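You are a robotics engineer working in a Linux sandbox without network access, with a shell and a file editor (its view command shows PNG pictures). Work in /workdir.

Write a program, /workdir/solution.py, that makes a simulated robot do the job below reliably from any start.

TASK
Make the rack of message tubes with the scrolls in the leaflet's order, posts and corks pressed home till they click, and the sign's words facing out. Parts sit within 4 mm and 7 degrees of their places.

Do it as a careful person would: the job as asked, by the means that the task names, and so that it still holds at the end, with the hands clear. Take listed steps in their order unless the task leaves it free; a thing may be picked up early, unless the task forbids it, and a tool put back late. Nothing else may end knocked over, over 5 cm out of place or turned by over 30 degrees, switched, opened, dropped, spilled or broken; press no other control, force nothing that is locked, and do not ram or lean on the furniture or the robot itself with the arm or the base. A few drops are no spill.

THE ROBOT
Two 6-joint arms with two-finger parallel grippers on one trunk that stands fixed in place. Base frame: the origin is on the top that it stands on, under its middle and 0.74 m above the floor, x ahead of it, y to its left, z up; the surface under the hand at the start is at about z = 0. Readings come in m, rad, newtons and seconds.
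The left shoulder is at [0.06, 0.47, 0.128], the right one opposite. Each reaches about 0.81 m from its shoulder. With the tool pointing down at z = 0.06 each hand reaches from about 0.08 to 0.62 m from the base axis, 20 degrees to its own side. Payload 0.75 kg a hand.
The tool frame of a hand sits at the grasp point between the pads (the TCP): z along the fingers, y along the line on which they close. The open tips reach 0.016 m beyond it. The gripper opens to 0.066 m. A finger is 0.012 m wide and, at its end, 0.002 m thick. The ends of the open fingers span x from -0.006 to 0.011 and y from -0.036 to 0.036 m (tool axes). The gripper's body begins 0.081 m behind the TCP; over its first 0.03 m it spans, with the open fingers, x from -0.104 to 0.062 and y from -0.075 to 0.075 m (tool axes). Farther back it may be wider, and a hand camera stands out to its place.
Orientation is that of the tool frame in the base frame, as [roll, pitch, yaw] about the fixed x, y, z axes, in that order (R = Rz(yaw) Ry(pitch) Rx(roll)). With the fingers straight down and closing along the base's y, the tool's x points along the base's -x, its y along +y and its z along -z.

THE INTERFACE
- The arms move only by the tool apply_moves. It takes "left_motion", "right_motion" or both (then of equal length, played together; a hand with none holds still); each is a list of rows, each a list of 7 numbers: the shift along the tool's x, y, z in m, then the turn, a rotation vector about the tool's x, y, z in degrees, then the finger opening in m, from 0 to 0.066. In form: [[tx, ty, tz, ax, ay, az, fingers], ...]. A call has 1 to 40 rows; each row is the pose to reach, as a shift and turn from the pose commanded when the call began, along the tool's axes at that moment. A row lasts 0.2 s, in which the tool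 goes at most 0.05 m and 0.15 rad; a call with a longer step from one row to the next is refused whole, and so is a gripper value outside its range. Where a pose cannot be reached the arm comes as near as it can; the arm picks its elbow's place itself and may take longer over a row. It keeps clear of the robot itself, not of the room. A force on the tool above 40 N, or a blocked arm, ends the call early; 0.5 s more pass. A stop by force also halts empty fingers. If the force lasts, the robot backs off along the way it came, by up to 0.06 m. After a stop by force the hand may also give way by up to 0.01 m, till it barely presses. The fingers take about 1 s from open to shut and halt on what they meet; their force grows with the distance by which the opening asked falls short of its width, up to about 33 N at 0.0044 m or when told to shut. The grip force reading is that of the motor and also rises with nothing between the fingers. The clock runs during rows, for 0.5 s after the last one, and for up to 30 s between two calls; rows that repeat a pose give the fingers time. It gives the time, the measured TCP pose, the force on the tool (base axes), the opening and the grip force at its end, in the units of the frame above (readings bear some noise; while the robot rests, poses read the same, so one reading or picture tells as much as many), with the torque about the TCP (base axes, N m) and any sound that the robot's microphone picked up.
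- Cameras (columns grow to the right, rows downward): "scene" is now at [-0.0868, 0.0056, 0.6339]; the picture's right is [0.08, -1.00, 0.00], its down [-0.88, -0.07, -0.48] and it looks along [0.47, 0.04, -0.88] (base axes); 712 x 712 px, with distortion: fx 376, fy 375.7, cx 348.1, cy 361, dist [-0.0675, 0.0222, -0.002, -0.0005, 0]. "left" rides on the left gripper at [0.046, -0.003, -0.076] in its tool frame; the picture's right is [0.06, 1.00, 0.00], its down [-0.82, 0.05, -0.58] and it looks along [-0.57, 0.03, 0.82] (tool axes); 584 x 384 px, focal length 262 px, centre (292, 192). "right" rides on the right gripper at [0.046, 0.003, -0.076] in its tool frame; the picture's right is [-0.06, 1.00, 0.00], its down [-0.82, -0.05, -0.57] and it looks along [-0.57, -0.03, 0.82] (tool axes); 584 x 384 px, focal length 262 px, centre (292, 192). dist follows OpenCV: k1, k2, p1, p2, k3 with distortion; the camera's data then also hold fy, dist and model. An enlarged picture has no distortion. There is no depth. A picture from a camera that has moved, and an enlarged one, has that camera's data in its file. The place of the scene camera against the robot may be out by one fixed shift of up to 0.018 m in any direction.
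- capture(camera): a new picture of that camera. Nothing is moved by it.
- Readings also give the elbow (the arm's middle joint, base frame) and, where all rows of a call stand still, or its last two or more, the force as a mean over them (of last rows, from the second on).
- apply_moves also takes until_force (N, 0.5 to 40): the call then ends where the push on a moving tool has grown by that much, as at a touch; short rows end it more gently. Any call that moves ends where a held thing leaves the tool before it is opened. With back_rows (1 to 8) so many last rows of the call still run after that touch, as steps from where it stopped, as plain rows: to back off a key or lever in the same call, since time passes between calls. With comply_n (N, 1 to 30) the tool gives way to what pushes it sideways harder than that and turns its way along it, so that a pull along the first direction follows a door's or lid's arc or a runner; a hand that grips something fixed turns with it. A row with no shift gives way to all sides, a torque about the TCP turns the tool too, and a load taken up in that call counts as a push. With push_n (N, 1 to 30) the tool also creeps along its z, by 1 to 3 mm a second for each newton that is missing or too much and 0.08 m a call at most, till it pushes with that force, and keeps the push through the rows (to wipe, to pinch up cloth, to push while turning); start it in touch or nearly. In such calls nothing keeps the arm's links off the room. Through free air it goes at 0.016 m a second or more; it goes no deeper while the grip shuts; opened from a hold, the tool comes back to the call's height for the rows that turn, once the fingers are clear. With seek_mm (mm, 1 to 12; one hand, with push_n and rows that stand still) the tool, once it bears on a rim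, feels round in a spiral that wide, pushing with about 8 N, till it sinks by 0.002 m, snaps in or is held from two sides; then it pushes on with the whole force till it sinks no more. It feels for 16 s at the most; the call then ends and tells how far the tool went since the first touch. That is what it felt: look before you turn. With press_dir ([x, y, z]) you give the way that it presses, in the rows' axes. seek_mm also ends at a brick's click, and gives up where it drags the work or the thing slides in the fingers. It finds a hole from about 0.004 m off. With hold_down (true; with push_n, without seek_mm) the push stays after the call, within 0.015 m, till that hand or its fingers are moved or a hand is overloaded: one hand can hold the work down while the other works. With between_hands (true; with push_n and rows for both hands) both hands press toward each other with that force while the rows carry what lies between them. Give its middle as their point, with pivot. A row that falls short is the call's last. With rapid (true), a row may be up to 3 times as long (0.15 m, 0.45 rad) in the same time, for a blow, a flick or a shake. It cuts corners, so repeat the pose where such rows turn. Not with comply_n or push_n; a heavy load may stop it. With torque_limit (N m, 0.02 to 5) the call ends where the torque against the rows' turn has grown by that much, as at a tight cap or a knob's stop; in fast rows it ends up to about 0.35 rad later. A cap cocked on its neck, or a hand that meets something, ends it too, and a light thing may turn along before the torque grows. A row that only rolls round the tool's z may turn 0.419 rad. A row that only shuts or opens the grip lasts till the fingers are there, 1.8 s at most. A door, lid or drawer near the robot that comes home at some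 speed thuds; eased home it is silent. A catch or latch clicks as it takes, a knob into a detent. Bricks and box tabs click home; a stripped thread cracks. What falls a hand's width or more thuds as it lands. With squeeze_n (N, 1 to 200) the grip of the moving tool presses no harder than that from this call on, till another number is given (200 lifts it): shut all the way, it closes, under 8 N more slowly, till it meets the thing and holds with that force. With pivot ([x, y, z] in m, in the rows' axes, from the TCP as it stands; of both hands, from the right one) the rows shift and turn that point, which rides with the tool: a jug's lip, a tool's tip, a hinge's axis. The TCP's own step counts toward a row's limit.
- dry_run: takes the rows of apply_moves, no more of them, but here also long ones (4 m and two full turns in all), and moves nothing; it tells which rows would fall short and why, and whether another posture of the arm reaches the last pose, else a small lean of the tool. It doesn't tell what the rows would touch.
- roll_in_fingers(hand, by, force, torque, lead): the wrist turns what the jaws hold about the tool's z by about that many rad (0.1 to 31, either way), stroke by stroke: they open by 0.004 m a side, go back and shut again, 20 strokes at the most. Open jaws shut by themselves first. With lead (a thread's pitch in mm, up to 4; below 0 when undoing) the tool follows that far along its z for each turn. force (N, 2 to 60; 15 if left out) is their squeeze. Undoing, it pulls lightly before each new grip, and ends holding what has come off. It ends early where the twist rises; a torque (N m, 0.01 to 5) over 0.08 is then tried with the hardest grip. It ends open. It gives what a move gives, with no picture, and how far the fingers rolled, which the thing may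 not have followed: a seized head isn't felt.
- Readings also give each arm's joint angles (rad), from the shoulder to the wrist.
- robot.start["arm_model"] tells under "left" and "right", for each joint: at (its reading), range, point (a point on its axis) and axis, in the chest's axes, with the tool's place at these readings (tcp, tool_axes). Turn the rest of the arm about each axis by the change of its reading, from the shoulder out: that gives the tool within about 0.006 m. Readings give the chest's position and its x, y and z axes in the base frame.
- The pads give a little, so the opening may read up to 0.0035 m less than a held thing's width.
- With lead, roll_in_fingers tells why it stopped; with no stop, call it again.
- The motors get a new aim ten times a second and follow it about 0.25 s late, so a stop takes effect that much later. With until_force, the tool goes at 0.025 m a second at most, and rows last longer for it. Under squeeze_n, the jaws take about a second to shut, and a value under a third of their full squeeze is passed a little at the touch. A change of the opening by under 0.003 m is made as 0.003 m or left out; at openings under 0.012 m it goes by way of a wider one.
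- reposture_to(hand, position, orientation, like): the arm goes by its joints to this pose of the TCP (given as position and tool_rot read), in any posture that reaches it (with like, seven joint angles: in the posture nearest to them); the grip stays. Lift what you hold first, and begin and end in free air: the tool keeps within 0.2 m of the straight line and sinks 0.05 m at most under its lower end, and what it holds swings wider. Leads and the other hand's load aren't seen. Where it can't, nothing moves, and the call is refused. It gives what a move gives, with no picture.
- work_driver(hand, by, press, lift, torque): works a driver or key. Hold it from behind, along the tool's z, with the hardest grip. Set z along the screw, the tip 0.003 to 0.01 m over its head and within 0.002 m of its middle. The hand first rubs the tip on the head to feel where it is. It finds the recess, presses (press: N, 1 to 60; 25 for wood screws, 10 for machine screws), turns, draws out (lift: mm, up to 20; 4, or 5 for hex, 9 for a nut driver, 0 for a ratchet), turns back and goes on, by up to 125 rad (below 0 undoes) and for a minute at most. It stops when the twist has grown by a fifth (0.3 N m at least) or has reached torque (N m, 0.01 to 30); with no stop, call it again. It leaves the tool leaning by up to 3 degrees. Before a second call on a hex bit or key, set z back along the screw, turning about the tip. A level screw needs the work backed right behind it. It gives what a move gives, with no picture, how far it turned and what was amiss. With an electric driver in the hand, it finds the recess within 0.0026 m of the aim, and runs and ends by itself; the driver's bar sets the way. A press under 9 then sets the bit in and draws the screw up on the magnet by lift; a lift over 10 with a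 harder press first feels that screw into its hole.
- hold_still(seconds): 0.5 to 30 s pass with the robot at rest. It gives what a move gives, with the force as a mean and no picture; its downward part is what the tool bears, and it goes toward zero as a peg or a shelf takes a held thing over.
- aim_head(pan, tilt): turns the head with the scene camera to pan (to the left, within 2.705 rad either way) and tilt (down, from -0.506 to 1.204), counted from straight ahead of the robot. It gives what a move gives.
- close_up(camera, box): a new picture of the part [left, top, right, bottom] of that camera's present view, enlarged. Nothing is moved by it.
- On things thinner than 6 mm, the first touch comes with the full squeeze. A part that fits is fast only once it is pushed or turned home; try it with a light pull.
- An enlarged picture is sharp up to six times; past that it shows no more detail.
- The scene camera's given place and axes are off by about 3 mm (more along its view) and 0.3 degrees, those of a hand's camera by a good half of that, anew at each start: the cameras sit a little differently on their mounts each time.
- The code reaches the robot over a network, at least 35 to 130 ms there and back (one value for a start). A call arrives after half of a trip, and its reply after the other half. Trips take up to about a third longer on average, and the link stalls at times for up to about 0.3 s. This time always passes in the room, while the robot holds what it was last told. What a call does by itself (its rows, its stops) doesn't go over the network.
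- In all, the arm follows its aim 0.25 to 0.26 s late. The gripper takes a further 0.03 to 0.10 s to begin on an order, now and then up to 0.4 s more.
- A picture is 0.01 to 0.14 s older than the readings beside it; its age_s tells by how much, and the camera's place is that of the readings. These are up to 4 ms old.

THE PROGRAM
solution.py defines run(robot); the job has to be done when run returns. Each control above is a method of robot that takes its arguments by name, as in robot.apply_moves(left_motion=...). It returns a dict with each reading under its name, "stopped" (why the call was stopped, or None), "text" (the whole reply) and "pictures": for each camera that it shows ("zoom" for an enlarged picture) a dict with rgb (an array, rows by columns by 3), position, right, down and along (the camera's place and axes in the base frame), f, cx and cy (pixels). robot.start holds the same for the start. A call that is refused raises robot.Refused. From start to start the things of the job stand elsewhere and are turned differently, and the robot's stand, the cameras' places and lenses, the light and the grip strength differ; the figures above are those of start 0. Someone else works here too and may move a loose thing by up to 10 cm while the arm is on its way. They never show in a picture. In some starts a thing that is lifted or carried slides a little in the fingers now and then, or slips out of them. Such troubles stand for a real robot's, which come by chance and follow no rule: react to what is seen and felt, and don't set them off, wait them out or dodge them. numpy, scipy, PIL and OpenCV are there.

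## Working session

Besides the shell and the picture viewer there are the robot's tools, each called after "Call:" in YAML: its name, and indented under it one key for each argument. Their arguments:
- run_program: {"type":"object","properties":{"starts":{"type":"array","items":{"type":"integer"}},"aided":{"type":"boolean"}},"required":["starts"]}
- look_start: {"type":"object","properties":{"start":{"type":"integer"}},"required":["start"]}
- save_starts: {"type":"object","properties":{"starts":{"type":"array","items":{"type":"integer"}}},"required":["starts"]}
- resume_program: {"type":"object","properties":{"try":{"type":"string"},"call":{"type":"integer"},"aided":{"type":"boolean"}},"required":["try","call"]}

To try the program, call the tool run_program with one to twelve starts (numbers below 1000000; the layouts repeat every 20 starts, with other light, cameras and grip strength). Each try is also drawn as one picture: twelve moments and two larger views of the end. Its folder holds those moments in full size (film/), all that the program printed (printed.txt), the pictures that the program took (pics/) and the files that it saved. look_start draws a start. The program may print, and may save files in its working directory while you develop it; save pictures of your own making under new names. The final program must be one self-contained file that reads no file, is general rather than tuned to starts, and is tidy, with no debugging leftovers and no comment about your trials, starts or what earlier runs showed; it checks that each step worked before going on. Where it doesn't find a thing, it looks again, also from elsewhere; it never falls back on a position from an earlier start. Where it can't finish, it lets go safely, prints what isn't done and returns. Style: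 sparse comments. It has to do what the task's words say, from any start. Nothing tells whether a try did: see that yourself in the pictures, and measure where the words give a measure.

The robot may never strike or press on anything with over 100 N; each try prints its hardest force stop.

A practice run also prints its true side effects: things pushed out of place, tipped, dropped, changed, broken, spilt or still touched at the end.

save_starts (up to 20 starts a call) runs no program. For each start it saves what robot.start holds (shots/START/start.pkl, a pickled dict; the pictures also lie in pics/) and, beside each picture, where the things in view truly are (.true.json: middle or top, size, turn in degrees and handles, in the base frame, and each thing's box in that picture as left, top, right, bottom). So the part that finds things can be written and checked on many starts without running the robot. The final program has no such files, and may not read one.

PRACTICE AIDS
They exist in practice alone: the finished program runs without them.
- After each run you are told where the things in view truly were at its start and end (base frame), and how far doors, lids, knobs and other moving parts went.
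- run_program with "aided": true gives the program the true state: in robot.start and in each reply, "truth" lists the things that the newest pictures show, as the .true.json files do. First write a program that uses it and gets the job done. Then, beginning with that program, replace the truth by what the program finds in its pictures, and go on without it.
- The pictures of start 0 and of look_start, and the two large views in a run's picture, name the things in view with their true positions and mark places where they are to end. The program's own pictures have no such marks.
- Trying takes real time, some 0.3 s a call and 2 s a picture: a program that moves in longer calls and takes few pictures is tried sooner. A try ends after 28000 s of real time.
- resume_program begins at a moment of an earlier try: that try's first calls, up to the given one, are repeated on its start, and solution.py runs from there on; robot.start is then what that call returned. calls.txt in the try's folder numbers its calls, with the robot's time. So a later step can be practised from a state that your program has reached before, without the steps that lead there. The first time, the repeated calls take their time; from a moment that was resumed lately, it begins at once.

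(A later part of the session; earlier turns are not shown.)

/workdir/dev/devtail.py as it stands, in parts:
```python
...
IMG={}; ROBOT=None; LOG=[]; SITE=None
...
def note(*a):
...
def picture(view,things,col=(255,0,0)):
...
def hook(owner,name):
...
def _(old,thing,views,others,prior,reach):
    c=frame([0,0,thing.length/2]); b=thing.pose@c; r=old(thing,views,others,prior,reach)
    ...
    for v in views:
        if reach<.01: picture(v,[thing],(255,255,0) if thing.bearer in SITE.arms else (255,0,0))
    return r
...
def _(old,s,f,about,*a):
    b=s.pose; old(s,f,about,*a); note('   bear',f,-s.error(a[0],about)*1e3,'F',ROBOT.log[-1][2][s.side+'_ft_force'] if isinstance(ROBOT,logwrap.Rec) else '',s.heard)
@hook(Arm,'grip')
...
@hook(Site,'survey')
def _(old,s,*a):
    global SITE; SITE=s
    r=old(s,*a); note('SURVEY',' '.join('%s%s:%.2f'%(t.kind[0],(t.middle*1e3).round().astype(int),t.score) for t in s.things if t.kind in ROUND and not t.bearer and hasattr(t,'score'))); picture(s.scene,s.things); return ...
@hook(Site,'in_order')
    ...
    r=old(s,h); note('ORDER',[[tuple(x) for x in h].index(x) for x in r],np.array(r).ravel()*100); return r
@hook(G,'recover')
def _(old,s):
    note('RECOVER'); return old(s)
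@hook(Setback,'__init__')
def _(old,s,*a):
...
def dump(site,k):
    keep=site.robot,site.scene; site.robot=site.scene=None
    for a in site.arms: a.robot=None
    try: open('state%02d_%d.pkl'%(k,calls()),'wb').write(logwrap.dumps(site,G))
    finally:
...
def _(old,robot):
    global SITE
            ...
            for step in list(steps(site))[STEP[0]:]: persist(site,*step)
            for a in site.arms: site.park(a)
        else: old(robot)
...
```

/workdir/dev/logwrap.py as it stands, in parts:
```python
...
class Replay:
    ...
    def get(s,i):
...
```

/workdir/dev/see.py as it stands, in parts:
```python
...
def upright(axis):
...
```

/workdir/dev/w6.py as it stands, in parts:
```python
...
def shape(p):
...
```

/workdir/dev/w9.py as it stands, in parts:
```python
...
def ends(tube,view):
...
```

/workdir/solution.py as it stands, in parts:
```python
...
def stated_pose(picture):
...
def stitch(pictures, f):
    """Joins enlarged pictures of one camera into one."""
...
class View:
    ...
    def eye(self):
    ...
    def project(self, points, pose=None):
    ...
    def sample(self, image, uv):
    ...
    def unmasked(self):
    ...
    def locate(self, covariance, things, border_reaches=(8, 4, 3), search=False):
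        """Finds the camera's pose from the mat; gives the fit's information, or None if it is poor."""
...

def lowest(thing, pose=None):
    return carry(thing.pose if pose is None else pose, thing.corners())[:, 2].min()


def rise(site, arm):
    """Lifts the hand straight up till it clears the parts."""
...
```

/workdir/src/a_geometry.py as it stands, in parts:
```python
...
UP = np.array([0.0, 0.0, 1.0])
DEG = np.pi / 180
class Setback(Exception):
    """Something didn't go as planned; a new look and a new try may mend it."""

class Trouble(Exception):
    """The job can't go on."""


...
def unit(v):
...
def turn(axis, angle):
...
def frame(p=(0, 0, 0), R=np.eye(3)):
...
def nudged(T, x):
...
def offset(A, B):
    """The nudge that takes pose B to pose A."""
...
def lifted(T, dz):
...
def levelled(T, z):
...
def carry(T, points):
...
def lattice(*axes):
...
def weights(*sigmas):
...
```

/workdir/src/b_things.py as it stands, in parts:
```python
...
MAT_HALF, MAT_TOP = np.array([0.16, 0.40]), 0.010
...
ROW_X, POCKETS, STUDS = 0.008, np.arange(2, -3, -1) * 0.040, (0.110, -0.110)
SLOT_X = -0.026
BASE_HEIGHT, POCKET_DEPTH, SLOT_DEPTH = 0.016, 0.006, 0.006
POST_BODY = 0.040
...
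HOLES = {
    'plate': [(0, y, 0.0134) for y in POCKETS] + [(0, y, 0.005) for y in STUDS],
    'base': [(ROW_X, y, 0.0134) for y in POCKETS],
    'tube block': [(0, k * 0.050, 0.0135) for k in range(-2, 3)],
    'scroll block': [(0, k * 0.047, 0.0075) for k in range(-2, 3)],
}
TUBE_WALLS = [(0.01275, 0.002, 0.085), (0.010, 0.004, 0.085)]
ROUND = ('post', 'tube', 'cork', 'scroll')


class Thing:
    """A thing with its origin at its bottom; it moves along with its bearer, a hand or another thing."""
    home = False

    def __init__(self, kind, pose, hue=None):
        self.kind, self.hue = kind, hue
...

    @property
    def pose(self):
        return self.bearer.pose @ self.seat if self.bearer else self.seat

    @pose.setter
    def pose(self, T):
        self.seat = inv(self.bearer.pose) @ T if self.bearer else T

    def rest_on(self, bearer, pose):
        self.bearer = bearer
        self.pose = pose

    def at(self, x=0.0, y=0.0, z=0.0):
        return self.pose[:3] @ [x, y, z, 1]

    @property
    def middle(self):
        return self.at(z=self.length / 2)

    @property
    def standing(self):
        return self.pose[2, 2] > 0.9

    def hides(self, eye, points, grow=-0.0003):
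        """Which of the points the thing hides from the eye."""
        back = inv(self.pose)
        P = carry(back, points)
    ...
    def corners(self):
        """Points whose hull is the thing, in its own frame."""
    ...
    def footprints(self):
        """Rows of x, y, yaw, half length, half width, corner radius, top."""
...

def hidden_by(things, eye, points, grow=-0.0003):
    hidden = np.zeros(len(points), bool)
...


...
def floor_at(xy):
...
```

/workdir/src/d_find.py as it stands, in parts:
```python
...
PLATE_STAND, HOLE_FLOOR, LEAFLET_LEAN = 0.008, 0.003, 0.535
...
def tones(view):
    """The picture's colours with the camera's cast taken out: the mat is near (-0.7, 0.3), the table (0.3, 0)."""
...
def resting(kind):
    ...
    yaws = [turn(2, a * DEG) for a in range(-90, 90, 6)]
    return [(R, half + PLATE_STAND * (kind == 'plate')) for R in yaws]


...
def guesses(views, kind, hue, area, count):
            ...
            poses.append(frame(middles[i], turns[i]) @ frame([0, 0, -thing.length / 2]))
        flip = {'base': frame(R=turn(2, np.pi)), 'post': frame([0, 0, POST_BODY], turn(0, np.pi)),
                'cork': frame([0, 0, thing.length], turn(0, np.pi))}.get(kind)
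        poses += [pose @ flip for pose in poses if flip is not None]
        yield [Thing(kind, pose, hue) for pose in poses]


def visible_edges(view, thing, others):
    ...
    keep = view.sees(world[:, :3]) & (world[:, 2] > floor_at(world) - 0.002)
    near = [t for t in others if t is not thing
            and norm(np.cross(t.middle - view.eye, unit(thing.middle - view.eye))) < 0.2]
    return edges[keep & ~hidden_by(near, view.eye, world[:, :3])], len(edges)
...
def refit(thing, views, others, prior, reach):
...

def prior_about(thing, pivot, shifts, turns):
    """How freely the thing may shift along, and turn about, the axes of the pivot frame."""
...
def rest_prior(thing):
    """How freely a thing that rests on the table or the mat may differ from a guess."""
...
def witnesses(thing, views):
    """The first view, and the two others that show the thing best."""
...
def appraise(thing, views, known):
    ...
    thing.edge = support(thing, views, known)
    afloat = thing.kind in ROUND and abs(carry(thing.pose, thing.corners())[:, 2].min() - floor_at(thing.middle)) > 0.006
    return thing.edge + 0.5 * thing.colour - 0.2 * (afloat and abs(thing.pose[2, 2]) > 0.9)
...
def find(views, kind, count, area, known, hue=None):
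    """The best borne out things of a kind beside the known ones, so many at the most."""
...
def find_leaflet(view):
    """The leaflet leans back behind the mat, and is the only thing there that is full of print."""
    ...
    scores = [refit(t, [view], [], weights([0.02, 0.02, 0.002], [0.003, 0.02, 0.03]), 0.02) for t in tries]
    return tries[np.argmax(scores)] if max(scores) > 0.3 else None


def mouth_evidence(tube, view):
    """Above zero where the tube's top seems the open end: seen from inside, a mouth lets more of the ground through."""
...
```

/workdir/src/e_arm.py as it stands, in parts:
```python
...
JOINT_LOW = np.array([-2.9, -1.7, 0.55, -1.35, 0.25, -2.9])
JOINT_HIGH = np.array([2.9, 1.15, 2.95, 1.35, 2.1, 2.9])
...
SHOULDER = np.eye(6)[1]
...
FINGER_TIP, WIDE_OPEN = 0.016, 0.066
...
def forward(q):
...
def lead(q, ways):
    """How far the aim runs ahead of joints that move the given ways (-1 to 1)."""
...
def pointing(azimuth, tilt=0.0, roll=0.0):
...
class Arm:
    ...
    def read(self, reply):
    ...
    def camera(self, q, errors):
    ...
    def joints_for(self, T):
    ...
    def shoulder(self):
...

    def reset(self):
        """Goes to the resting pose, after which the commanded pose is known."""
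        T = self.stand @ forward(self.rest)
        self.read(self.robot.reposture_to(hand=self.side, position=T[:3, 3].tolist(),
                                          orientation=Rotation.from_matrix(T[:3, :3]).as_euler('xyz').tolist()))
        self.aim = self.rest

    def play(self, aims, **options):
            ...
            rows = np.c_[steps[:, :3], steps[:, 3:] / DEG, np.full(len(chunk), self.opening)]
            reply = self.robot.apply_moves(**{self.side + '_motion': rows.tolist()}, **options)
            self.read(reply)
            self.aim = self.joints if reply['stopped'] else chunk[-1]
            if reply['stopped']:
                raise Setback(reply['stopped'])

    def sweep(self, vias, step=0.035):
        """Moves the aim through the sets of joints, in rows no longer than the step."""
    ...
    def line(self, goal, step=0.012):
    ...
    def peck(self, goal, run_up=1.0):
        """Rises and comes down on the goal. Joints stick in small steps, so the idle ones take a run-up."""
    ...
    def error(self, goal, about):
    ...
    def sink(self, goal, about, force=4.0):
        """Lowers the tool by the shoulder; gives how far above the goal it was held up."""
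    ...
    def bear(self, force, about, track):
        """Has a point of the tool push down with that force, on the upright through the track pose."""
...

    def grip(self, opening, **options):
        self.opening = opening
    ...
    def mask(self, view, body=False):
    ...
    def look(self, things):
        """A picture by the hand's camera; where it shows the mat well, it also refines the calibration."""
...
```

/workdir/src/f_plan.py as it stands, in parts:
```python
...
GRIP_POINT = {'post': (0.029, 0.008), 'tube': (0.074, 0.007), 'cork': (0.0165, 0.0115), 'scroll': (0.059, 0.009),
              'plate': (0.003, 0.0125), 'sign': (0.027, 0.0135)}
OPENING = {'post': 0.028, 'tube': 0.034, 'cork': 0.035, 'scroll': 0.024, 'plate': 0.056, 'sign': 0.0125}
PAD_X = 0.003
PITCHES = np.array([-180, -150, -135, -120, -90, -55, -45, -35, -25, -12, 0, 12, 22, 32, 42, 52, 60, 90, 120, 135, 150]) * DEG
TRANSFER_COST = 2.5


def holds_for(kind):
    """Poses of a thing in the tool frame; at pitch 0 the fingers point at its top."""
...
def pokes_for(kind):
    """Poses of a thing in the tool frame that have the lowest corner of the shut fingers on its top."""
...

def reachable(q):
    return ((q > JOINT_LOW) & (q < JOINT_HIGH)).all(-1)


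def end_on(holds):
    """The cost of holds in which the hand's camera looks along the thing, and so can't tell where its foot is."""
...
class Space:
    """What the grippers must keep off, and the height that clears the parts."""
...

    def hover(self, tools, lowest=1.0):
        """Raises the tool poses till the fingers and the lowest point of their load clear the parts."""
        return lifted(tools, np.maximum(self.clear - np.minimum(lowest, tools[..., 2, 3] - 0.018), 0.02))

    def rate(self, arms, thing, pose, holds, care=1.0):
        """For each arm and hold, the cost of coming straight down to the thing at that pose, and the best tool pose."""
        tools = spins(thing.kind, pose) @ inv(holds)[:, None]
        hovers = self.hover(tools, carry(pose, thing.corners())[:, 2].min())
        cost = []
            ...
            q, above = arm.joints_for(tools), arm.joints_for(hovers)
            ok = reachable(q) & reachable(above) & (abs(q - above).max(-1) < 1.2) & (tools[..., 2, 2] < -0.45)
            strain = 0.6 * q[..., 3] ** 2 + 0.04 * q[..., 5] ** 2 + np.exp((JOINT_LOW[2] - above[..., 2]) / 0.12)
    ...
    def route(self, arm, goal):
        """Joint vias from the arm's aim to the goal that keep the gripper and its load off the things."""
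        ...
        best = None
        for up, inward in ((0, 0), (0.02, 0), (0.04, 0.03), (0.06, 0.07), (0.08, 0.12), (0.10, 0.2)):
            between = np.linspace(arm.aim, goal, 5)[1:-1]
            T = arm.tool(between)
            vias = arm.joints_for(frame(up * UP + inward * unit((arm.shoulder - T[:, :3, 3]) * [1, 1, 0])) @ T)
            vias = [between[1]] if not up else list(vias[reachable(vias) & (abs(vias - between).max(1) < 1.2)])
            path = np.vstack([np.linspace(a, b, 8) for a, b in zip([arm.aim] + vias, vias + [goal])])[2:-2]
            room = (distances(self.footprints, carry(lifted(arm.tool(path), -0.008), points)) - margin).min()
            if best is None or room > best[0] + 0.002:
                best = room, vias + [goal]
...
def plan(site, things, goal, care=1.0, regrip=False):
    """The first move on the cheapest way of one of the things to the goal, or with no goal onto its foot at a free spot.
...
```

View /workdir/v/a.png

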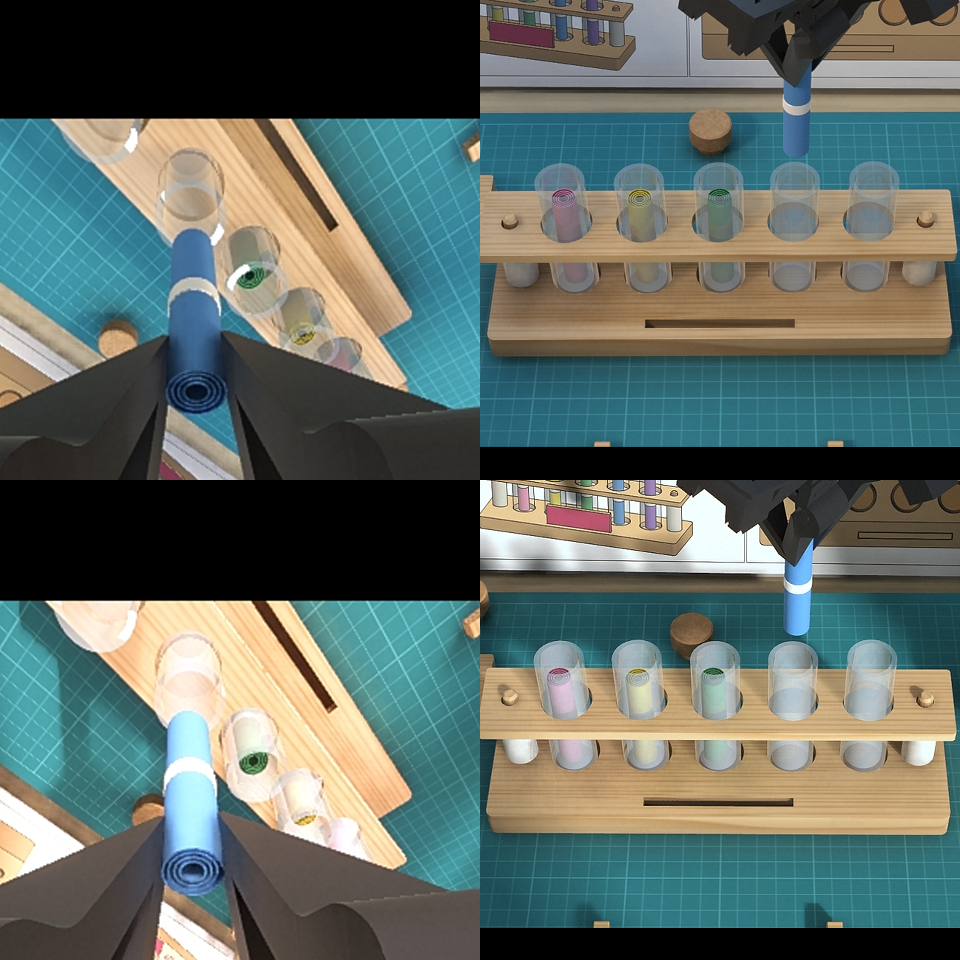

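```bash
cd /workdir && python3 - <<'E'
def sub(p,a,b,n=1):
    s=open(p).read(); assert s.count(a)>=1,(p,a); 
    assert n!=1 or s.count(a)==1,(p,a,s.count(a))
    open(p,'w').write(s.replace(a,b))
# things
p='src/b_things.py'
sub(p,"""    home = False

""","""    surety = 0.03

""")
sub(p,"""ROUND = ('post', 'tube', 'cork', 'scroll')
""","""ROUND = ('post', 'tube', 'cork', 'scroll')
# The turns that leave a thing's outline nearly as it was.
FLIPS = {kind: frame([0, 0, z], turn(0, np.pi))
         for kind, z in (('post', POST_BODY), ('tube', 0.085), ('cork', 0.0205), ('scroll', 0.066))}
""")
# find
p='src/d_find.py'
s=open(p).read(); s=s[:s.index('def mouth_evidence')]; open(p,'w').write(s)
sub(p,"""        flip = {'base': frame(R=turn(2, np.pi)), 'post': frame([0, 0, POST_BODY], turn(0, np.pi)),
                'cork': frame([0, 0, thing.length], turn(0, np.pi))}.get(kind)
""","""        flip = {'base': frame(R=turn(2, np.pi)), 'post': FLIPS['post'], 'cork': FLIPS['cork']}.get(kind)
""")
sub(p,"""    return [(R, half + PLATE_STAND * (kind == 'plate')) for R in yaws]
""","""    return [(R, half + stand) for R in yaws for stand in ((PLATE_STAND, 0) if kind == 'plate' else (0,))]
""")
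sub(p,"""def prior_about(""",'''def refit_ends(thing, views, others, prior, reach):
    """Like refit, but turns a part end for end once all its pictures so far speak for that."""
    if thing.kind not in ('tube', 'post', 'cork') or thing.kind == 'post' and thing.standing:
        return refit(thing, views, others, prior, reach)
    rival = Thing(thing.kind, thing.pose @ FLIPS[thing.kind])
    own, other = (refit(t, views, [t for t in others if t is not thing], prior, reach) for t in (thing, rival))
    thing.surety += own - other
    if thing.surety < 0:
        thing.pose, thing.surety = rival.pose, -thing.surety
    return max(own, other)


def prior_about(''')
sub(p,"""    near = [t for t in others if t is not thing
""","""    near = [t for t in others if t is not thing and (t.kind, thing.kind) != ('tube', 'scroll')
""")
# arm
p='src/e_arm.py'
sub(p,'''    def reset(self):
        """Goes to the resting pose, after which the commanded pose is known."""
        T = self.stand @ forward(self.rest)
        self.read(self.robot.reposture_to(hand=self.side, position=T[:3, 3].tolist(),
                                          orientation=Rotation.from_matrix(T[:3, :3]).as_euler('xyz').tolist()))
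        self.aim = self.rest
''','''    @property
    def parked(self):
        return self.aim is self.rest

    def off_wall(self, q):
        """Whether the elbow keeps off the wall at the table's right end."""
        return (self.side == 'left') | (np.sin(q[..., 0]) * np.sin(q[..., 1]) > -0.18)

    def reaches(self, q):
        return ((q > JOINT_LOW) & (q < JOINT_HIGH)).all(-1) & self.off_wall(q)

    def order(self, control, **arguments):
        try:
            reply = control(**arguments)
        except self.robot.Refused as why:
            raise Setback(str(why))
        self.read(reply)
        return reply['stopped']

    def reset(self):
        """Goes to the resting pose, after which the commanded pose is known."""
        T = self.stand @ forward(self.rest)
        self.order(self.robot.reposture_to, hand=self.side, position=T[:3, 3].tolist(),
                   orientation=Rotation.from_matrix(T[:3, :3]).as_euler('xyz').tolist())
        self.aim = self.rest
''')
sub(p,'''            reply = self.robot.apply_moves(**{self.side + '_motion': rows.tolist()}, **options)
            self.read(reply)
            self.aim = self.joints if reply['stopped'] else chunk[-1]
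            if reply['stopped']:
                raise Setback(reply['stopped'])
''','''            stopped = self.order(self.robot.apply_moves, **{self.side + '_motion': rows.tolist()}, **options)
            self.aim = self.joints if stopped else chunk[-1]
            if stopped:
                raise Setback(stopped)
''')
sub(p,'''    def grip(self, opening, **options):''','''    def relax(self, rows=1):
        """Stops pushing."""
        self.play([self.joints + lead(self.joints, 0.3 * SHOULDER)] * rows)

    def grip(self, opening, **options):''')
# plan
p='src/f_plan.py'
sub(p,'''def reachable(q):
    return ((q > JOINT_LOW) & (q < JOINT_HIGH)).all(-1)


''','')
sub(p,"ok = reachable(q) & reachable(above) &","ok = arm.reaches(q) & arm.reaches(above) &")
sub(p,"'tube': 0.034,","'tube': 0.035,")
sub(p,'''        for up, inward in ((0, 0), (0.02, 0), (0.04, 0.03), (0.06, 0.07), (0.08, 0.12), (0.10, 0.2)):
''','''        for up, inward in DETOURS:
''')
sub(p,"list(vias[reachable(vias) &","list(vias[arm.reaches(vias) &")
sub(p,'''            if best is None or room > best[0] + 0.002:''','''            room -= 0.01 * (~arm.off_wall(path)).sum()
            if best is None or room > best[0] + 0.002:''')
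sub(p,"TRANSFER_COST = 2.5\n","""TRANSFER_COST = 2.5
# By how much the middle of a route may go up, and in toward the shoulder.
DETOURS = ((0, 0), (0.02, 0), (0.04, 0.03), (0.06, 0.07), (0.08, 0.12), (0.10, 0.2), (0.02, -0.04), (0.05, -0.08))
""")
E
cat > src/g_site.py <<'E'
# ---------------------------------------------------------------- the workplace

WORK_AREA = (np.array([-0.27, -0.52]), np.array([0.28, 0.54]))
# The trunk, the arms' feet and the wall, in the robot's frame: x, y, half length, half width, corner radius, top.
FIXED = [(0.03, 0, 0, 0, 0.03, 0.7), (0.03, 0, 0, 0, 0.055, 0.03), (0.3, -0.68, 0.6, 0.1, 0, 1.0)]
FIXED += [(0.06, y, 0, 0, r, top) for y in (0.47, -0.47) for r, top in ((0.125, 0.03), (0.08, 0.2))]
FLAT_THINGS = ('base', 'plate', 'tube block', 'scroll block', 'sign')
TUBE_SEAT = BASE_HEIGHT - POCKET_DEPTH
SEAT_HEIGHT = {'post': BASE_HEIGHT, 'plate': BASE_HEIGHT + POST_BODY, 'tube': TUBE_SEAT, 'scroll': TUBE_SEAT + 0.004,
               'cork': TUBE_SEAT + 0.076, 'sign': BASE_HEIGHT - SLOT_DEPTH}
# Where on the leaflet its fifth picture shows the scrolls' upper ends.
PRINTED_SCROLLS = np.linspace([0, 0.183, 0.150], [0, 0.128, 0.143], 5)
HEAD_POSES = ((0.0, 0.9), (0.08, 0.8), (-0.08, 1.0))
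# Places of the left hand over the mat (x, y, azimuth, tilt) from which its camera surveys it.
TOUR = np.array([(-0.10, 0.22, 0, 0), (0.06, 0.25, 0, 0.1), (-0.03, 0.08, -1.5, 0.45), (0.0, 0.28, 1.4, 0),
                 (-0.02, 0.2, 2.0, -0.2)])


class Site:
    """What is known of the table, and the looking that keeps it so."""

    def __init__(self, robot):
        self.robot, self.things, self.stands, self.surveys, self.attempt = robot, [], [], 0, 0
        self.arms = [Arm(robot, side) for side in ('left', 'right')]
        self.origin = np.eye(4)

    def all(self, kind):
        return [t for t in self.things if t.kind == kind]

    def one(self, kind):
        if not self.all(kind):
            raise Setback('the %s is not to be seen' % kind)
        return self.all(kind)[0]

    def loose(self, kind, hue=None):
        return [t for t in self.all(kind) if t.bearer is not self.base and hue in (None, t.hue)]

    def mounted(self, kind, y):
        return next((t for t in self.all(kind) if t.bearer is self.base and abs(t.seat[1, 3] - y) < 0.015), None)

    def place(self, kind, y=0.0):
        """Where such a part ends."""
        return self.base.pose @ frame([SLOT_X if kind == 'sign' else ROW_X, y, SEAT_HEIGHT[kind]])

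    def hush(self):
        for arm in self.arms:
            arm.heard = ''

    @property
    def clicked(self):
        return any('snap' in arm.heard for arm in self.arms)

    def space(self, *without, ahead=False):
        """The room as it is without some things, or as it will be with the rack built."""
        yaw = np.arctan2(self.origin[1, 0], self.origin[0, 0])
        fixed = [(*(self.origin @ [x, y, 0, 1])[:2], yaw, *size) for x, y, *size in FIXED]
        things = [t for t in self.things if t not in without]
        if ahead:
            things += [Thing('plate', self.place('plate'))] + [Thing('cork', self.place('cork', y)) for y in POCKETS]
        return Space(things, fixed + self.stands)

    def travel(self, arm, joints):
        for other in self.arms:
            if other is not arm:
                self.park(other)
        arm.sweep(self.space(arm.held).route(arm, joints))

    def park(self, arm):
        if not arm.parked:
            arm.sweep(self.space(arm.held).route(arm, arm.rest))
            arm.aim = arm.rest

    def zoom(self, points, eye):
        """An enlarged picture of the scene camera that takes in the points."""
        d = carry(inv(eye), points)
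        uv = d[:, :2] / d[:, 2:]
        middle, half = (uv.min(0) + uv.max(0)) / 2, np.ptp(uv, axis=0).max() / 2
        k1, k2 = self.raw.get('dist', [0, 0])[:2]
        r2 = middle @ middle
        centre = middle * (1 + k1 * r2 + k2 * r2 ** 2) * self.raw['f'] + [self.raw['cx'], self.raw['cy']]
        size = self.raw['rgb'].shape[0]
        half = np.clip(half * self.raw['f'], size / 12, size / 2 - 1)
        centre = np.clip(centre, half, size - half)
        box = np.r_[centre - half, centre + half].round().astype(int).tolist()
        return self.robot.close_up(camera='scene', box=box)['pictures']['zoom']

    def watch(self, *things):
        """Views of the things by the camera of the hand that is out, and last a close one by the scene camera."""
        views = [arm.look(self.things) for arm in self.arms if not arm.parked]
        points = np.vstack([carry(t.pose, t.corners()) for t in things])
        view = View(self.zoom(points.mean(0) + 1.12 * (points - points.mean(0)), self.eye), self.eye)
        for arm in self.arms:
            arm.mask(view, body=True)
        return views + [view]

    def panorama(self):
        (x0, y0), (x1, y1) = WORK_AREA
        strips = [lattice([x0, x1], [y], [0, 0.04]) for y in np.linspace(y0, y1, 7)[1::2]]
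        pictures = [self.zoom(np.vstack([s, s + [0, 0.06, 0], s - [0, 0.06, 0]]), self.eye) for s in strips]
        self.scene = View(stitch(pictures, np.median([p['f'] for p in pictures])), self.eye)
        return self.scene

    def tour(self, arm):
        """Views by a hand's camera, from other places at each survey."""
        views = []
        shift = np.sin(self.surveys * np.array([2.4, 1.3, 4.1, 0.9])) * [0.04, 0.06, 0.5, 0.1]
        for x, y, azimuth, tilt in TOUR + shift:
            joints = arm.joints_for(frame([x, y * arm.sign, 0.21], pointing(azimuth * arm.sign, tilt)))
            if arm.reaches(joints):
                self.travel(arm, joints)
                arm.play([arm.aim])
                views.append(arm.look(self.things))
        return [view for view in views if view.located]

    def orient(self):
        """Finds the mat and the larger things, and reads the leaflet; turns the head where one of them fails."""
        for arm in self.arms:
            arm.reset()
        for pan, tilt in HEAD_POSES:
            self.robot.aim_head(pan=pan, tilt=tilt)
            self.raw = self.robot.capture(camera='scene')['pictures']['scene']
            try:
                self.find_mat()
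                for kind in FLAT_THINGS:
                    self.things += find([self.scene], kind, 1, (-MAT_HALF, MAT_HALF), self.things)
                self.base = self.one('base')
                self.stands = [(*self.one('plate').footprints()[0][:-1], MAT_TOP + PLATE_STAND),
                               (*self.one('sign').middle[:2], 0, 0.012, 0.027, 0, MAT_TOP + 0.010)]
                return self.find_scrolls()
            except Setback as why:
                print('looking again:', why)
        raise Trouble("the things on the table can't be made out")

    def find_mat(self):
        stated = stated_pose(self.raw)
        view = View(self.zoom(lattice([0.12, 0.72], [-0.45, 0.45], [0, 0.1]), stated), stated)
        xs, ys = np.arange(0, 0.8, 0.003), np.arange(-0.7, 0.7, 0.003)
        cells = lattice(xs, ys, [MAT_TOP])
        teal = view.sample(view.teal * (view.green > 0.12), view.project(cells)).reshape(len(xs), len(ys)) > 0.5
        teal = cv2.morphologyEx(teal.astype('u1'), cv2.MORPH_OPEN, np.ones((3, 3)))
        count, labels, stats, _ = cv2.connectedComponentsWithStats(teal)
        if count < 2:
            raise Setback('the mat is not to be seen')
        centre, _, angle = cv2.minAreaRect(cells[labels.ravel() == 1 + stats[1:, 4].argmax(), :2].astype('f4'))
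        view.pose = inv(frame([*centre, 0], turn(2, ((angle + 45) % 90 - 45) * DEG))) @ stated
        view.locate(inv(weights([0.02] * 3, [0.02] * 3)), [], (16, 8, 4, 2))
        self.eye = view.pose
        if self.panorama().locate(inv(weights([0.01] * 3, [0.01] * 3)), [], (10, 4)) is None:
            raise Setback("the mat's grid can't be made out")
        self.eye = view.pose = self.scene.pose
        origin = self.eye @ inv(stated)
        yaw = turn(2, np.arctan2(origin[1, 0], origin[0, 0]))
        self.origin = frame((self.eye[:3, 3] - yaw @ stated[:3, 3]) * [1, 1, 0], yaw)
        for arm in self.arms:
            arm.origin = self.origin
        self.things = find_leaflet(view)

    def find_scrolls(self):
        block = self.one('scroll block')
        for x, y, _ in HOLES['scroll block']:
            scroll = Thing('scroll', block.pose @ frame([x, y, HOLE_FLOOR]))
            upper = carry(scroll.pose, lattice([0], [-0.002, 0, 0.002], np.linspace(0.042, 0.058, 8)))
            scroll.hue = tuple(np.median(self.scene.sample(tones(self.scene), self.scene.project(upper)), 0))
            scroll.rest_on(block, scroll.pose)
            self.things.append(scroll)
        self.hues = self.in_order(np.array([t.hue for t in self.all('scroll')]))

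    def in_order(self, hues):
        """Sorts the scrolls' colours as the leaflet prints them, from left to right."""
        sheet = self.one('leaflet').pose
        view = View(self.zoom(carry(sheet, PRINTED_SCROLLS), self.eye), self.eye)
        shifts = lattice([0], *[np.arange(-0.005, 0.0051, 0.001)] * 2)
        spots = shifts[:, None, None] + PRINTED_SCROLLS[:, None] + lattice([0], [-0.001, 0, 0.001], [-0.002, 0, 0.002])
        printed = view.sample(np.dstack([view.warmth, view.green]), view.project(carry(sheet, spots))).mean(2)
        printed -= printed.mean(1, keepdims=True)
        printed, real = printed[(printed ** 2).sum((1, 2)).argmax()], hues - hues.mean(0)
        unlike = norm(printed[:, None] / printed.std() - real / real.std(), axis=2)
        order = linear_sum_assignment(unlike)[1]
        if (unlike.argmin(1) != order).sum() > 1:
            raise Setback("the scrolls' order can't be read")
        return [tuple(hues[k]) for k in order]

    def survey(self):
        """Checks the things that aren't yet in the rack, and finds anew those that are not where they were."""
        views = [self.panorama() if self.surveys else self.scene] + [v for arm in self.arms for v in self.tour(arm)]
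        self.surveys += 1
        for thing in [t for t in self.things if not t.bearer and t.kind != 'leaflet']:
            afloat = thing.kind in ROUND and abs(lowest(thing) - floor_at(thing.middle)) > 0.012
            if not afloat and refit(thing, witnesses(thing, views), self.things, rest_prior(thing), 0.005) > 0.4:
                continue
            others = [t for t in self.things if t is not thing]
            if thing.kind in ROUND:
                self.things = others
            else:
                for found in find(views, thing.kind, 1, WORK_AREA, [t for t in others if t.bearer is not thing]):
                    thing.pose = found.pose
        wanted = [('tube', None, 5), ('post', None, 2), ('cork', None, 5)] + [('scroll', hue, 1) for hue in self.hues]
        for kind, hue, count in wanted:
            missing = count - sum(t.hue == hue for t in self.all(kind))
            for thing in find(views, kind, missing, WORK_AREA, self.things, hue) if missing > 0 else []:
                self.things.append(thing)
                if kind == 'tube':
                    thing.surety = 0.1 * thing.standing
                    refit_ends(thing, witnesses(thing, views), self.things, rest_prior(thing), 0.003)


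E
cat > src/h_hands.py <<'E'
# ---------------------------------------------------------------- handling

SQUEEZE = {'post': 200, 'tube': 22, 'cork': 200, 'scroll': 10, 'plate': 200, 'sign': 22}


def rise(site, arm):
    """Lifts the hand straight up till it clears the parts."""
    hover = site.space(arm.held).hover(arm.pose, lowest(arm.held) if arm.held else 1.0)
    steps = lifted(arm.pose, np.linspace(0.01, hover[2, 3] - arm.pose[2, 3], 12))
    within = arm.joints_for(steps)[:, 2] > 0.4
    arm.line(steps[max(within.sum() - 1, 0)])


def come_over(site, arm, tool):
    low = lowest(arm.held, tool @ arm.held.seat) if arm.held else 1.0
    joints = arm.joints_for(site.space(arm.held).hover(tool, low))
    site.travel(arm, joints + lead(joints, -0.5 * SHOULDER))


def tool_for(site, arm, thing, pose, hold, care=1.0):
    cost, tools = site.space(thing).rate([arm], thing, pose, hold[None], care)
    if not np.isfinite(cost).all():
        raise NoRoom('no room for the %s hand with the %s' % (arm.side, thing.kind))
    return tools[0, 0]


def alike(kind, pose, near):
    """Of the poses that look like this one, the one turned most like the near one."""
    R = near[:3, :3].T @ pose[:3, :3]
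    spin = np.arctan2(R[0, 1] - R[1, 0], R[0, 0] + R[1, 1])
    return pose @ frame(R=turn(2, spin if kind in ROUND else np.pi * round(spin / np.pi)))


def see_hold(site, arm, *also):
    """Measures how the thing sits in the fingers, as it may have slid; gives the views."""
    thing = arm.held
    views = site.watch(thing, *also)
    open_views = [views[0].unmasked()] + views[1:]
    pads = arm.pose @ frame([PAD_X, 0, GRIP_POINT[thing.kind][1]])
    firm = refit(thing, open_views, [], prior_about(thing, pads, [0.001, 0.0015, 0.001], [0.01, 0.015, 0.01]), 0.004)
    seat = thing.seat
    slid = refit(thing, open_views, [], prior_about(thing, pads, [0.005, 0.001, 0.005], [0.015, 0.15, 0.015]), 0.012)
    if slid < firm + 0.06:
        thing.seat = seat
    return views


def see_thing(site, arm, thing):
    view = arm.look(site.things)
    if thing.bearer:
        prior = prior_about(thing, thing.pose, [0.002, 0.002, 0.001], [0.06, 0.06, 0.01])
        borne_out = refit(thing, [view], site.things, prior, 0.007)
    else:
        borne_out = refit_ends(thing, [view], site.things, rest_prior(thing), 0.007)
    if borne_out < 0.35:
        if thing.bearer is not site.base:
            thing.rest_on(None, thing.pose)
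        raise Setback('the %s is not where it was' % thing.kind)


def pick(site, arm, thing, hold):
    """Takes hold of the thing, unless a close look calls for another plan."""
    about = np.array([PAD_X, 0, GRIP_POINT[thing.kind][1]])
    tool = tool_for(site, arm, thing, thing.pose, hold)
    top, axis = carry(thing.pose, thing.corners())[:, 2].max(), thing.pose[:3, 2]
    arm.opening = OPENING[thing.kind]
    come_over(site, arm, tool)
    arm.line(lifted(tool, top + 0.035 - tool[2, 3]))
    see_thing(site, arm, thing)
    if axis @ thing.pose[:3, 2] < 0:
        raise NoRoom('the %s lies the other way round' % thing.kind)
    tool = tool_for(site, arm, thing, thing.pose, hold)
    arm.line(lifted(tool, top + 0.024 - tool[2, 3]))
    arm.line(lifted(tool, 0.002), 0.008)
    if arm.sink(tool, about) > 0.003:
        raise Setback('the fingers met something above the %s' % thing.kind)
    arm.grip(0, squeeze_n=SQUEEZE[thing.kind])
    if not -0.0045 < arm.width - 2 * thing.radius < 0.002:
        raise Setback('the fingers missed the %s' % thing.kind)
    arm.held = thing
    thing.rest_on(arm, tool @ hold)
    grip = thing.seat @ frame([0, 0, GRIP_POINT[thing.kind][0]])
    pitch = Rotation.from_matrix(grip[:3, :3] @ hold[:3, :3].T).as_rotvec()[1]
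    thing.seat = frame(grip[:3, 3] * [1, 0, 1], turn(1, pitch) @ hold[:3, :3]) @ frame([0, 0, -GRIP_POINT[thing.kind][0]])


def bring(site, arm, pose, gap, care=1.0, also=()):
    """Carries the held thing to the gap above the pose; gives two views of it there."""
    thing = arm.held
    tool = tool_for(site, arm, thing, pose, thing.seat, care)
    if norm(arm.error(tool, thing.seat[:3, 3]) * [1, 1, 0, 0.05, 0.05, 0.05]) > 0.012:
        if lowest(thing) < site.space(thing).clear - 0.01:
            rise(site, arm)
        come_over(site, arm, tool)
    elif lowest(thing) < lowest(thing, pose) + gap - 0.008:
        arm.line(lifted(arm.pose, lowest(thing, pose) + gap - lowest(thing)))
    arm.line(lifted(tool, gap))
    return see_hold(site, arm, *also)


def holding(arm, pose):
    """The tool pose, near the present one, that has the held thing at the pose."""
    return alike(arm.held.kind, pose, arm.held.pose) @ inv(arm.held.seat)


def let_go(site, arm, bearer, pose):
    thing, arm.held = arm.held, None
    thing.rest_on(bearer, pose)
    arm.relax()
    arm.grip(OPENING[thing.kind])
    rise(site, arm)


def put_down(site, arm, pose):
    thing = arm.held
    bring(site, arm, pose, 0.022)
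    tool, about = holding(arm, pose), thing.seat[:3, 3]
    arm.line(lifted(tool, 0.003), 0.008)
    arm.sink(lifted(tool, -0.004), about, 2.0)
    let_go(site, arm, None, frame([*(thing.at()[:2] - pose[:2, 3]), 0]) @ pose)


def move(site, things, goal, care=1.0, regrip=False):
    """Gets one of the things into a hand that can take it to the goal, putting it down on the way where needed.

    With no goal it is stood at a free spot. Gives the hand, or None where there is no way.
    """
    for _ in range(8):
        _, thing, arm, hold, pose = plan(site, things, goal, care, regrip and things[0].bearer in site.arms)
        if thing is None:
            return None
        try:
            if not arm.held:
                pick(site, arm, thing, hold)
                rise(site, arm)
            things, regrip = [thing], False
            if pose is not goal:
                put_down(site, arm, pose)
            if pose is goal or goal is None and thing.standing:
                return arm
        except NoRoom:
            rise(site, arm)
    return None


def fetch(site, kind, hue, goal, care):
    """Gets such a part into a hand, after taking away its neighbours if they hem it in."""
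    for _ in range(3):
        things = [arm.held for arm in site.arms if arm.held] or site.loose(kind, hue)
        if not things:
            raise Setback('no %s is to be seen' % kind)
        if things[0].kind != kind:
            set_aside(site, things[0].bearer)
            continue
        arm = move(site, things, goal, care, site.attempt > 1)
        if arm:
            return arm
        if kind == 'scroll' and not things[0].bearer:
            things[0].pose = things[0].pose @ FLIPS[kind]
        near = [t for t in site.things if t.kind in ROUND and not t.bearer and t is not things[0]]
        near = sorted((norm(t.middle - things[0].middle), i, t) for i, t in enumerate(near))
        if not things[0].bearer:
            any(move(site, [t], None) for distance, _, t in near if distance < 0.1)
    raise Setback("the %s can't be gripped as it is needed" % kind)


def set_aside(site, arm):
    """Puts what the hand holds on a free spot, turned as it is."""
    thing = arm.held
    for spot, _ in site.space(thing).spots(12):
        try:
            return put_down(site, arm, frame(spot - [*thing.middle[:2], lowest(thing)]) @ thing.pose)
        except NoRoom:
            continue
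    raise Setback('there is no place to put the %s down' % thing.kind)


E
cat > src/i_job.py <<'E'
# ---------------------------------------------------------------- the steps

SCROLL_DEPTH, SIGN_LEAN = 0.042, 9 * DEG
# How much it matters that the hand is upright.
CARE = {'post': 5, 'plate': 3, 'tube': 2, 'scroll': 1, 'cork': 5, 'sign': 3}


def approach(site, kind, y):
    """The last pose in which such a part is held."""
    if kind == 'scroll':
        return lifted(site.place('tube', y), 0.085 - SCROLL_DEPTH)
    if kind == 'sign':
        return lifted(site.place('sign'), SLOT_DEPTH) @ frame(R=turn(1, -SIGN_LEAN))
    return site.place(kind, y)


def see_rack(site, views):
    site.base.pose = levelled(site.base.pose, MAT_TOP)
    if refit(site.base, views, site.things, weights([0.003, 0.003, 0.0004], [0.002, 0.002, 0.015]), 0.005) < 0.3:
        raise Setback('the base is not where it was')


def see_tube(site, views, y):
    """The pose of the mouth of the tube in that pocket; tubes lean a little."""
    tube = site.mounted('tube', y)
    tube.pose = site.place('tube', y)
    pivot = tube.pose @ frame([0, 0, 0.027])
    refit(tube, views, site.things, prior_about(tube, pivot, [0.0008, 0.0008, 0.0006], [0.025, 0.025, 0.01]), 0.004)
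    return tube.pose @ frame([0, 0, tube.length])


def offer(site, arm, pose, gap):
    """Holds the part over its place, and measures both it and the rack."""
    views = bring(site, arm, pose, gap, CARE[arm.held.kind], [site.base])
    see_rack(site, views)
    return views


def spiral(spread, looks, pecks):
    """For each look, the shifts at which to feel for an opening."""
    k = np.arange(looks * pecks)
    return (spread * np.sqrt(k) * [np.cos(2.4 * k), np.sin(2.4 * k)]).T.reshape(looks, pecks, 2)


def enter(arm, mouth, depth, shifts, run_up=1.0):
    """Pecks about the pose at which the held thing meets its opening, till it goes in by that depth."""
    foot = arm.held.seat
    mouth = alike(arm.held.kind, mouth, arm.held.pose)
    bias = np.zeros(6)
    for k, shift in enumerate(np.pad(shifts, ((0, 0), (0, 4)))):
        arm.peck(lifted(nudged(mouth, shift - bias), -0.003) @ inv(foot), run_up)
        short = arm.sink(lifted(mouth, -depth) @ inv(foot), foot[:3, 3], 3.0)
        if short < 0.0015:
            return True
        if short > depth + 0.005:
            break
        bias += (offset(arm.held.pose, mouth) - shift) * [1, 1, 0, 0, 0, 1] / (k + 2)
    return False


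def press(site, arm, about, track, forces):
    """Pushes down ever harder till the part clicks."""
    for force in forces:
        try:
            arm.bear(force, about, track)
        except Setback:
            if arm.lost:
                raise
        if site.clicked:
            break


def tamp(site, thing, forces):
    """Presses on the part's top with shut fingers."""
    pokes = pokes_for(thing.kind)
    cost, tools = site.space(thing).rate(site.arms, thing, thing.pose, pokes, 8)
    if not np.isfinite(cost).any():
        raise Setback('no room to press the %s' % thing.kind)
    a, h = np.unravel_index(cost.argmin(), cost.shape)
    arm, tool, tip = site.arms[a], tools[a, h], carry(pokes[h], thing.length * UP[None])[0]
    arm.opening = OPENING[thing.kind]
    come_over(site, arm, tool)
    arm.line(lifted(tool, 0.02))
    before = thing.at(z=thing.length)
    see_thing(site, arm, thing)
    tool = frame(thing.at(z=thing.length) - before) @ tool
    arm.grip(0.001)
    arm.peck(lifted(tool, 0.001))
    arm.sink(lifted(tool, -0.010), tip, 2.0)
    if abs(arm.error(tool, tip)[2]) < 0.008:
        press(site, arm, tip, arm.pose, forces)
    arm.relax()
    arm.opening = OPENING[thing.kind]
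    rise(site, arm)


def snap_in(site, arm, mouth, shifts, forces):
    """Sets a post or cork on its opening and presses on it; false where it didn't find the opening."""
    site.hush()
    if not enter(arm, mouth, 0.006, shifts):
        return False
    press(site, arm, arm.held.seat[:3, 3], holding(arm, mouth), forces)
    let_go(site, arm, site.base, mouth @ frame([0, 0, -0.007]))
    return True


def mount_post(site, arm, y):
    for shifts in spiral(0.0003, 5, 4):
        offer(site, arm, site.place('post', y), 0.028)
        if snap_in(site, arm, lifted(site.place('post', y), 0.010), shifts, (4, 9, 14, 17)):
            return
    raise Setback("the post didn't go over its stud")


def mount_plate(site, arm, y):
    for shifts in spiral(0.0003, 5, 5):
        offer(site, arm, site.place('plate'), 0.022)
        if enter(arm, lifted(site.place('plate'), 0.010), 0.009, shifts):
            return let_go(site, arm, site.base, site.place('plate'))
    raise Setback("the plate didn't go over the pins")


def mount_tube(site, arm, y):
    through = SEAT_HEIGHT['plate'] + 0.006 - TUBE_SEAT
    for shifts in spiral(0.0005, 5, 2):
        offer(site, arm, site.place('tube', y), through + 0.016)
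        if enter(arm, lifted(site.place('tube', y), through), 0.006, shifts):
            arm.line(holding(arm, lifted(site.place('tube', y), POCKET_DEPTH + 0.008)), 0.008)
            return seat_tube(site, arm, y)
    raise Setback("the tube didn't go through the plate")


def seat_tube(site, arm, y):
    """Finds the pocket for a tube that is through the plate. It is not drawn back, as it might take the plate along."""
    for shifts in spiral(0.0008, 4, 2):
        if enter(arm, lifted(site.place('tube', y), POCKET_DEPTH), POCKET_DEPTH - 0.001, shifts, run_up=0):
            break
        arm.relax()
        see_rack(site, see_hold(site, arm, site.base))
    arm.sink(lifted(arm.pose, -0.006), np.zeros(3), 2.0)
    let_go(site, arm, site.base, site.place('tube', y))


def mount_scroll(site, arm, y):
    for shifts in spiral(0.0007, 5, 2):
        mouth = see_tube(site, offer(site, arm, approach(site, 'scroll', y), SCROLL_DEPTH + 0.025), y)
        if enter(arm, mouth, 0.006, shifts):
            deep = holding(arm, mouth @ frame([0, 0, -SCROLL_DEPTH]))
            arm.line(deep, 0.008)
            if abs(arm.error(deep, np.zeros(3))[2]) < 0.006:
                return let_go(site, arm, site.base, site.place('scroll', y))
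    raise Setback("the scroll didn't go into its tube")


def mount_cork(site, arm, y):
    for shifts in spiral(0.0004, 5, 3):
        mouth = see_tube(site, offer(site, arm, site.place('cork', y), 0.035), y)
        if snap_in(site, arm, mouth, shifts, (4, 7)):
            return
    raise Setback("the cork didn't go into its tube")


def mount_sign(site, arm, y):
    """The hand fits beside the plate only if it leans, so the sign goes in aslant and is then righted."""
    sign = arm.held
    for shifts in spiral(0.0003, 5, 4):
        offer(site, arm, approach(site, 'sign', y), 0.018)
        if not enter(arm, approach(site, 'sign', y), 0.004, shifts, run_up=0.5):
            continue
        arm.line(holding(arm, lifted(site.place('sign'), 0.001) @ frame(R=turn(1, -0.5 * SIGN_LEAN))), 0.002)
        for _ in range(4):
            arm.sink(lifted(arm.pose, -0.006), sign.seat[:3, 3], 3.0)
            see_rack(site, see_hold(site, arm, site.base))
            low, high = sorted((sign.at(y=end) for end in (-0.04, 0.04)), key=lambda p: p[2])
            if high[2] < site.place('sign')[2, 3] + 0.003:
                return let_go(site, arm, site.base, site.place('sign'))
            if high[2] < low[2] + 0.002:
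                break
            arm.line(frame(0.002 * unit(low - high) * [1, 1, 0]) @ arm.pose)
    raise Setback("the sign didn't go into its slot")


MOUNT = {'post': mount_post, 'plate': mount_plate, 'tube': mount_tube, 'scroll': mount_scroll, 'cork': mount_cork,
         'sign': mount_sign}


def inspect(site, part, y):
    """How well the pictures bear the part out, and by how much its highest end stands proud."""
    views = site.watch(part, site.base)
    see_rack(site, views)
    part.pose = place = site.place(part.kind, y)
    play = 0.003 if part.kind == 'scroll' else 0.001
    borne_out = refit(part, views, site.things, prior_about(part, place, [play, play, 0.005], [0.05, 0.05, 0.01]), 0.008)
    half = 0 if part.kind in ROUND else part.solids[0][0][1]
    return borne_out, max(part.at(y=end)[2] for end in (-half, half)) - place[2, 3]


def install(site, kind, y, hue=None):
    if not site.mounted(kind, y):
        MOUNT[kind](site, fetch(site, kind, hue, approach(site, kind, y), CARE[kind]), y)
    part = site.mounted(kind, y)
    if kind in ('post', 'cork') and not site.clicked:
        tamp(site, part, (8, 13, 16, 19, 22, 26))
    borne_out, proud = inspect(site, part, y)
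    if kind in ('post', 'cork') and not site.clicked:
        raise Setback("the %s didn't click home" % kind)
    part.pose = site.place(kind, y)
    if kind in ('post', 'plate'):
        site.base.riders.append(part)


def clear_behind(site):
    """Brings forward the parts that the finished rack would put out of reach."""
    for arm in site.arms:
        if arm.held:
            move(site, [arm.held], None) or set_aside(site, arm)
    for thing in site.loose('tube') + site.loose('cork'):
        others = site.loose('tube') + site.loose('cork')
        if site.space(*others, ahead=True).rate(site.arms, thing, thing.pose, holds_for(thing.kind))[0].min() > 3:
            move(site, [thing], None)


def withdraw(site):
    """Takes the hands out of the work, with what they still hold."""
    for arm in site.arms:
        if not arm.parked:
            arm.relax(6)
            if arm.lost:
                arm.held.rest_on(None, arm.held.pose)
                arm.held = None
            if not arm.held and arm.opening < arm.width:
                arm.grip(min(WIDE_OPEN, arm.width + 0.008))
            rise(site, arm)
            site.park(arm)
            arm.reset()


def persist(site, action, *arguments):
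    """Tries the action till it works, looking at everything anew after each setback."""
    for site.attempt in range(5):
        try:
            if site.attempt:
                withdraw(site)
                site.survey()
            return action(site, *arguments)
        except Setback as why:
            print('setback:', why)
    raise Trouble('too many setbacks')


def steps(site):
    yield Site.survey,
    yield from ((install, 'post', y) for y in STUDS)
    yield clear_behind,
    yield install, 'plate', 0.0
    yield from ((install, 'tube', y) for y in POCKETS[::-1])
    yield from ((install, 'scroll', y, hue) for y, hue in zip(POCKETS, site.hues))
    yield from ((install, 'cork', y) for y in POCKETS)
    yield install, 'sign', 0.0


def retire(site):
    """Leaves the hands empty and clear of the work."""
    for _ in range(3):
        try:
            withdraw(site)
            for arm in site.arms:
                if arm.held:
                    set_aside(site, arm)
                    site.park(arm)
            return
        except Setback as why:
            print('setback:', why)


def run(robot):
    site = Site(robot)
    try:
        site.orient()
        for step in steps(site):
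            persist(site, *step)
    except (Trouble, Setback) as why:
        print('not done:', why)
    retire(site)
E
python3 - <<'E'
def sub(p,a,b):
    s=open(p).read(); assert s.count(a)==1,(p,a,s.count(a))
    open(p,'w').write(s.replace(a,b))
import os; os.chdir('/workdir')
sub('src/a_geometry.py','''class Trouble(Exception):''','''class NoRoom(Setback):
    """The hand can't get at a thing in the planned way."""


class Trouble(Exception):''')
sub('src/b_things.py','''def hidden_by(''','''def lowest(thing, pose=None):
    return carry(thing.pose if pose is None else pose, thing.corners())[:, 2].min()


def hidden_by(''')
sub('src/d_find.py',"return tries[np.argmax(scores)] if max(scores) > 0.3 else None","return [tries[np.argmax(scores)]] if max(scores) > 0.3 else []")
sub('src/d_find.py',"abs(carry(thing.pose, thing.corners())[:, 2].min() - floor_at(thing.middle))","abs(lowest(thing) - floor_at(thing.middle))")
sub('src/f_plan.py',"self.hover(tools, carry(pose, thing.corners())[:, 2].min())","self.hover(tools, lowest(thing, pose))")
sub('src/f_plan.py','def hover(self, tools, lowest=1.0):','def hover(self, tools, low=1.0):')
sub('src/f_plan.py','np.minimum(lowest, tools','np.minimum(low, tools')
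p='dev/devtail.py'
sub(p,"""@hook(G,'recover')
def _(old,s):
    note('RECOVER'); return old(s)
""","""@hook(G,'withdraw')
def _(old,s):
    note('RECOVER'); return old(s)
@hook(G,'inspect')
def _(old,s,part,y):
    r=old(s,part,y); note('INSPECT',part.kind,r[0],r[1]*1e3); return r
@hook(G,'refit_ends')
def _(old,t,*a):
    z=t.pose[:3,2].copy(); s=t.surety; r=old(t,*a)
    if t.surety!=s: note('ENDS',t.kind,'up %.1f'%t.pose[2,2],s,t.surety,'FLIPPED'*int(z@t.pose[:3,2]<0))
    return r
@hook(Site,'__init__')
def _(old,s,*a):
    global SITE; SITE=s; old(s,*a)
""")
sub(p,"""def _(old,s,*a):
    global SITE; SITE=s
    r=old(s,*a); note('SURVEY'""","""def _(old,s,*a):
    r=old(s,*a); note('SURVEY'""")
sub(p,"for a in site.arms: site.park(a)","retire(site)")
sub(p,"""    keep=site.robot,site.scene;""","""    keep=site.robot,getattr(site,'scene',None);""")
sub(p,"if reach<.01: picture(v,","if reach<.01 and not QUIET: picture(v,")
sub(p,"IMG={}; ","QUIET=[]; IMG={}; ")
sub(p,"""    r=old(s,*a); note('SURVEY'""","""    QUIET.append(1)
    try: r=old(s,*a)
    finally: QUIET.pop()
    note('SURVEY'""")
sub(p,"""    b=s.pose; old(s,f,about,*a)""","""    old(s,f,about,*a)""")
E
cat > dev/summ.py <<'E'
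import sys,glob,re,pickle,numpy as np
for d in sorted(glob.glob('/workdir/runs/%s_start*'%sys.argv[1]),key=lambda d:int(d.split('start')[1])):
    try: L=open(d+'/notes.txt').read().splitlines()
    except: print(d,'no notes'); continue
    out=[]; step=''; pecks={}; plans={}
    for l in L:
        w=l.split()
        if len(w)<2 or w[0][0]!='[': continue
        if w[1]=='STEP': step=w[2]+(w[3] if len(w)>3 else 'x')
        if w[1]=='peck': pecks[step]=pecks.get(step,0)+1
        if w[1]=='PLAN': plans[step]=plans.get(step,0)+1
        if w[1] in('SETBACK','NOTE') or w[1]=='PLAN' and w[2]=='none': out.append(w[0]+step+':'+' '.join(w[1+(w[1]!='PLAN'):])[:75])
        if w[1]=='ORDER' and '[1, 4, 0, 3, 2]' not in l: out.append(l)
        if w[1]=='INSPECT' and (float(w[3])<.35 or abs(float(w[4]))>2.5): out.append(w[0]+step+' insp '+' '.join(w[3:]))
    print(d.split('/')[-1],'last',step,L[-1].split()[0],'pecks',{k:v for k,v in pecks.items() if v>4},'plans',{k:v for k,v in plans.items() if v>1+('post' in k) or 'x' in k})
    for o in out[:int(sys.argv[2]) if len(sys.argv)>2 else 8]: print('     ',o)
E
rm -f dev/resume.txt; python3 build.py dev/devtail.py && python3 -m pyflakes solution.py 2>/dev/null | head; python3 -c "import ast;ast.parse(open('solution.py').read())"
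```

```text
(no output)
```

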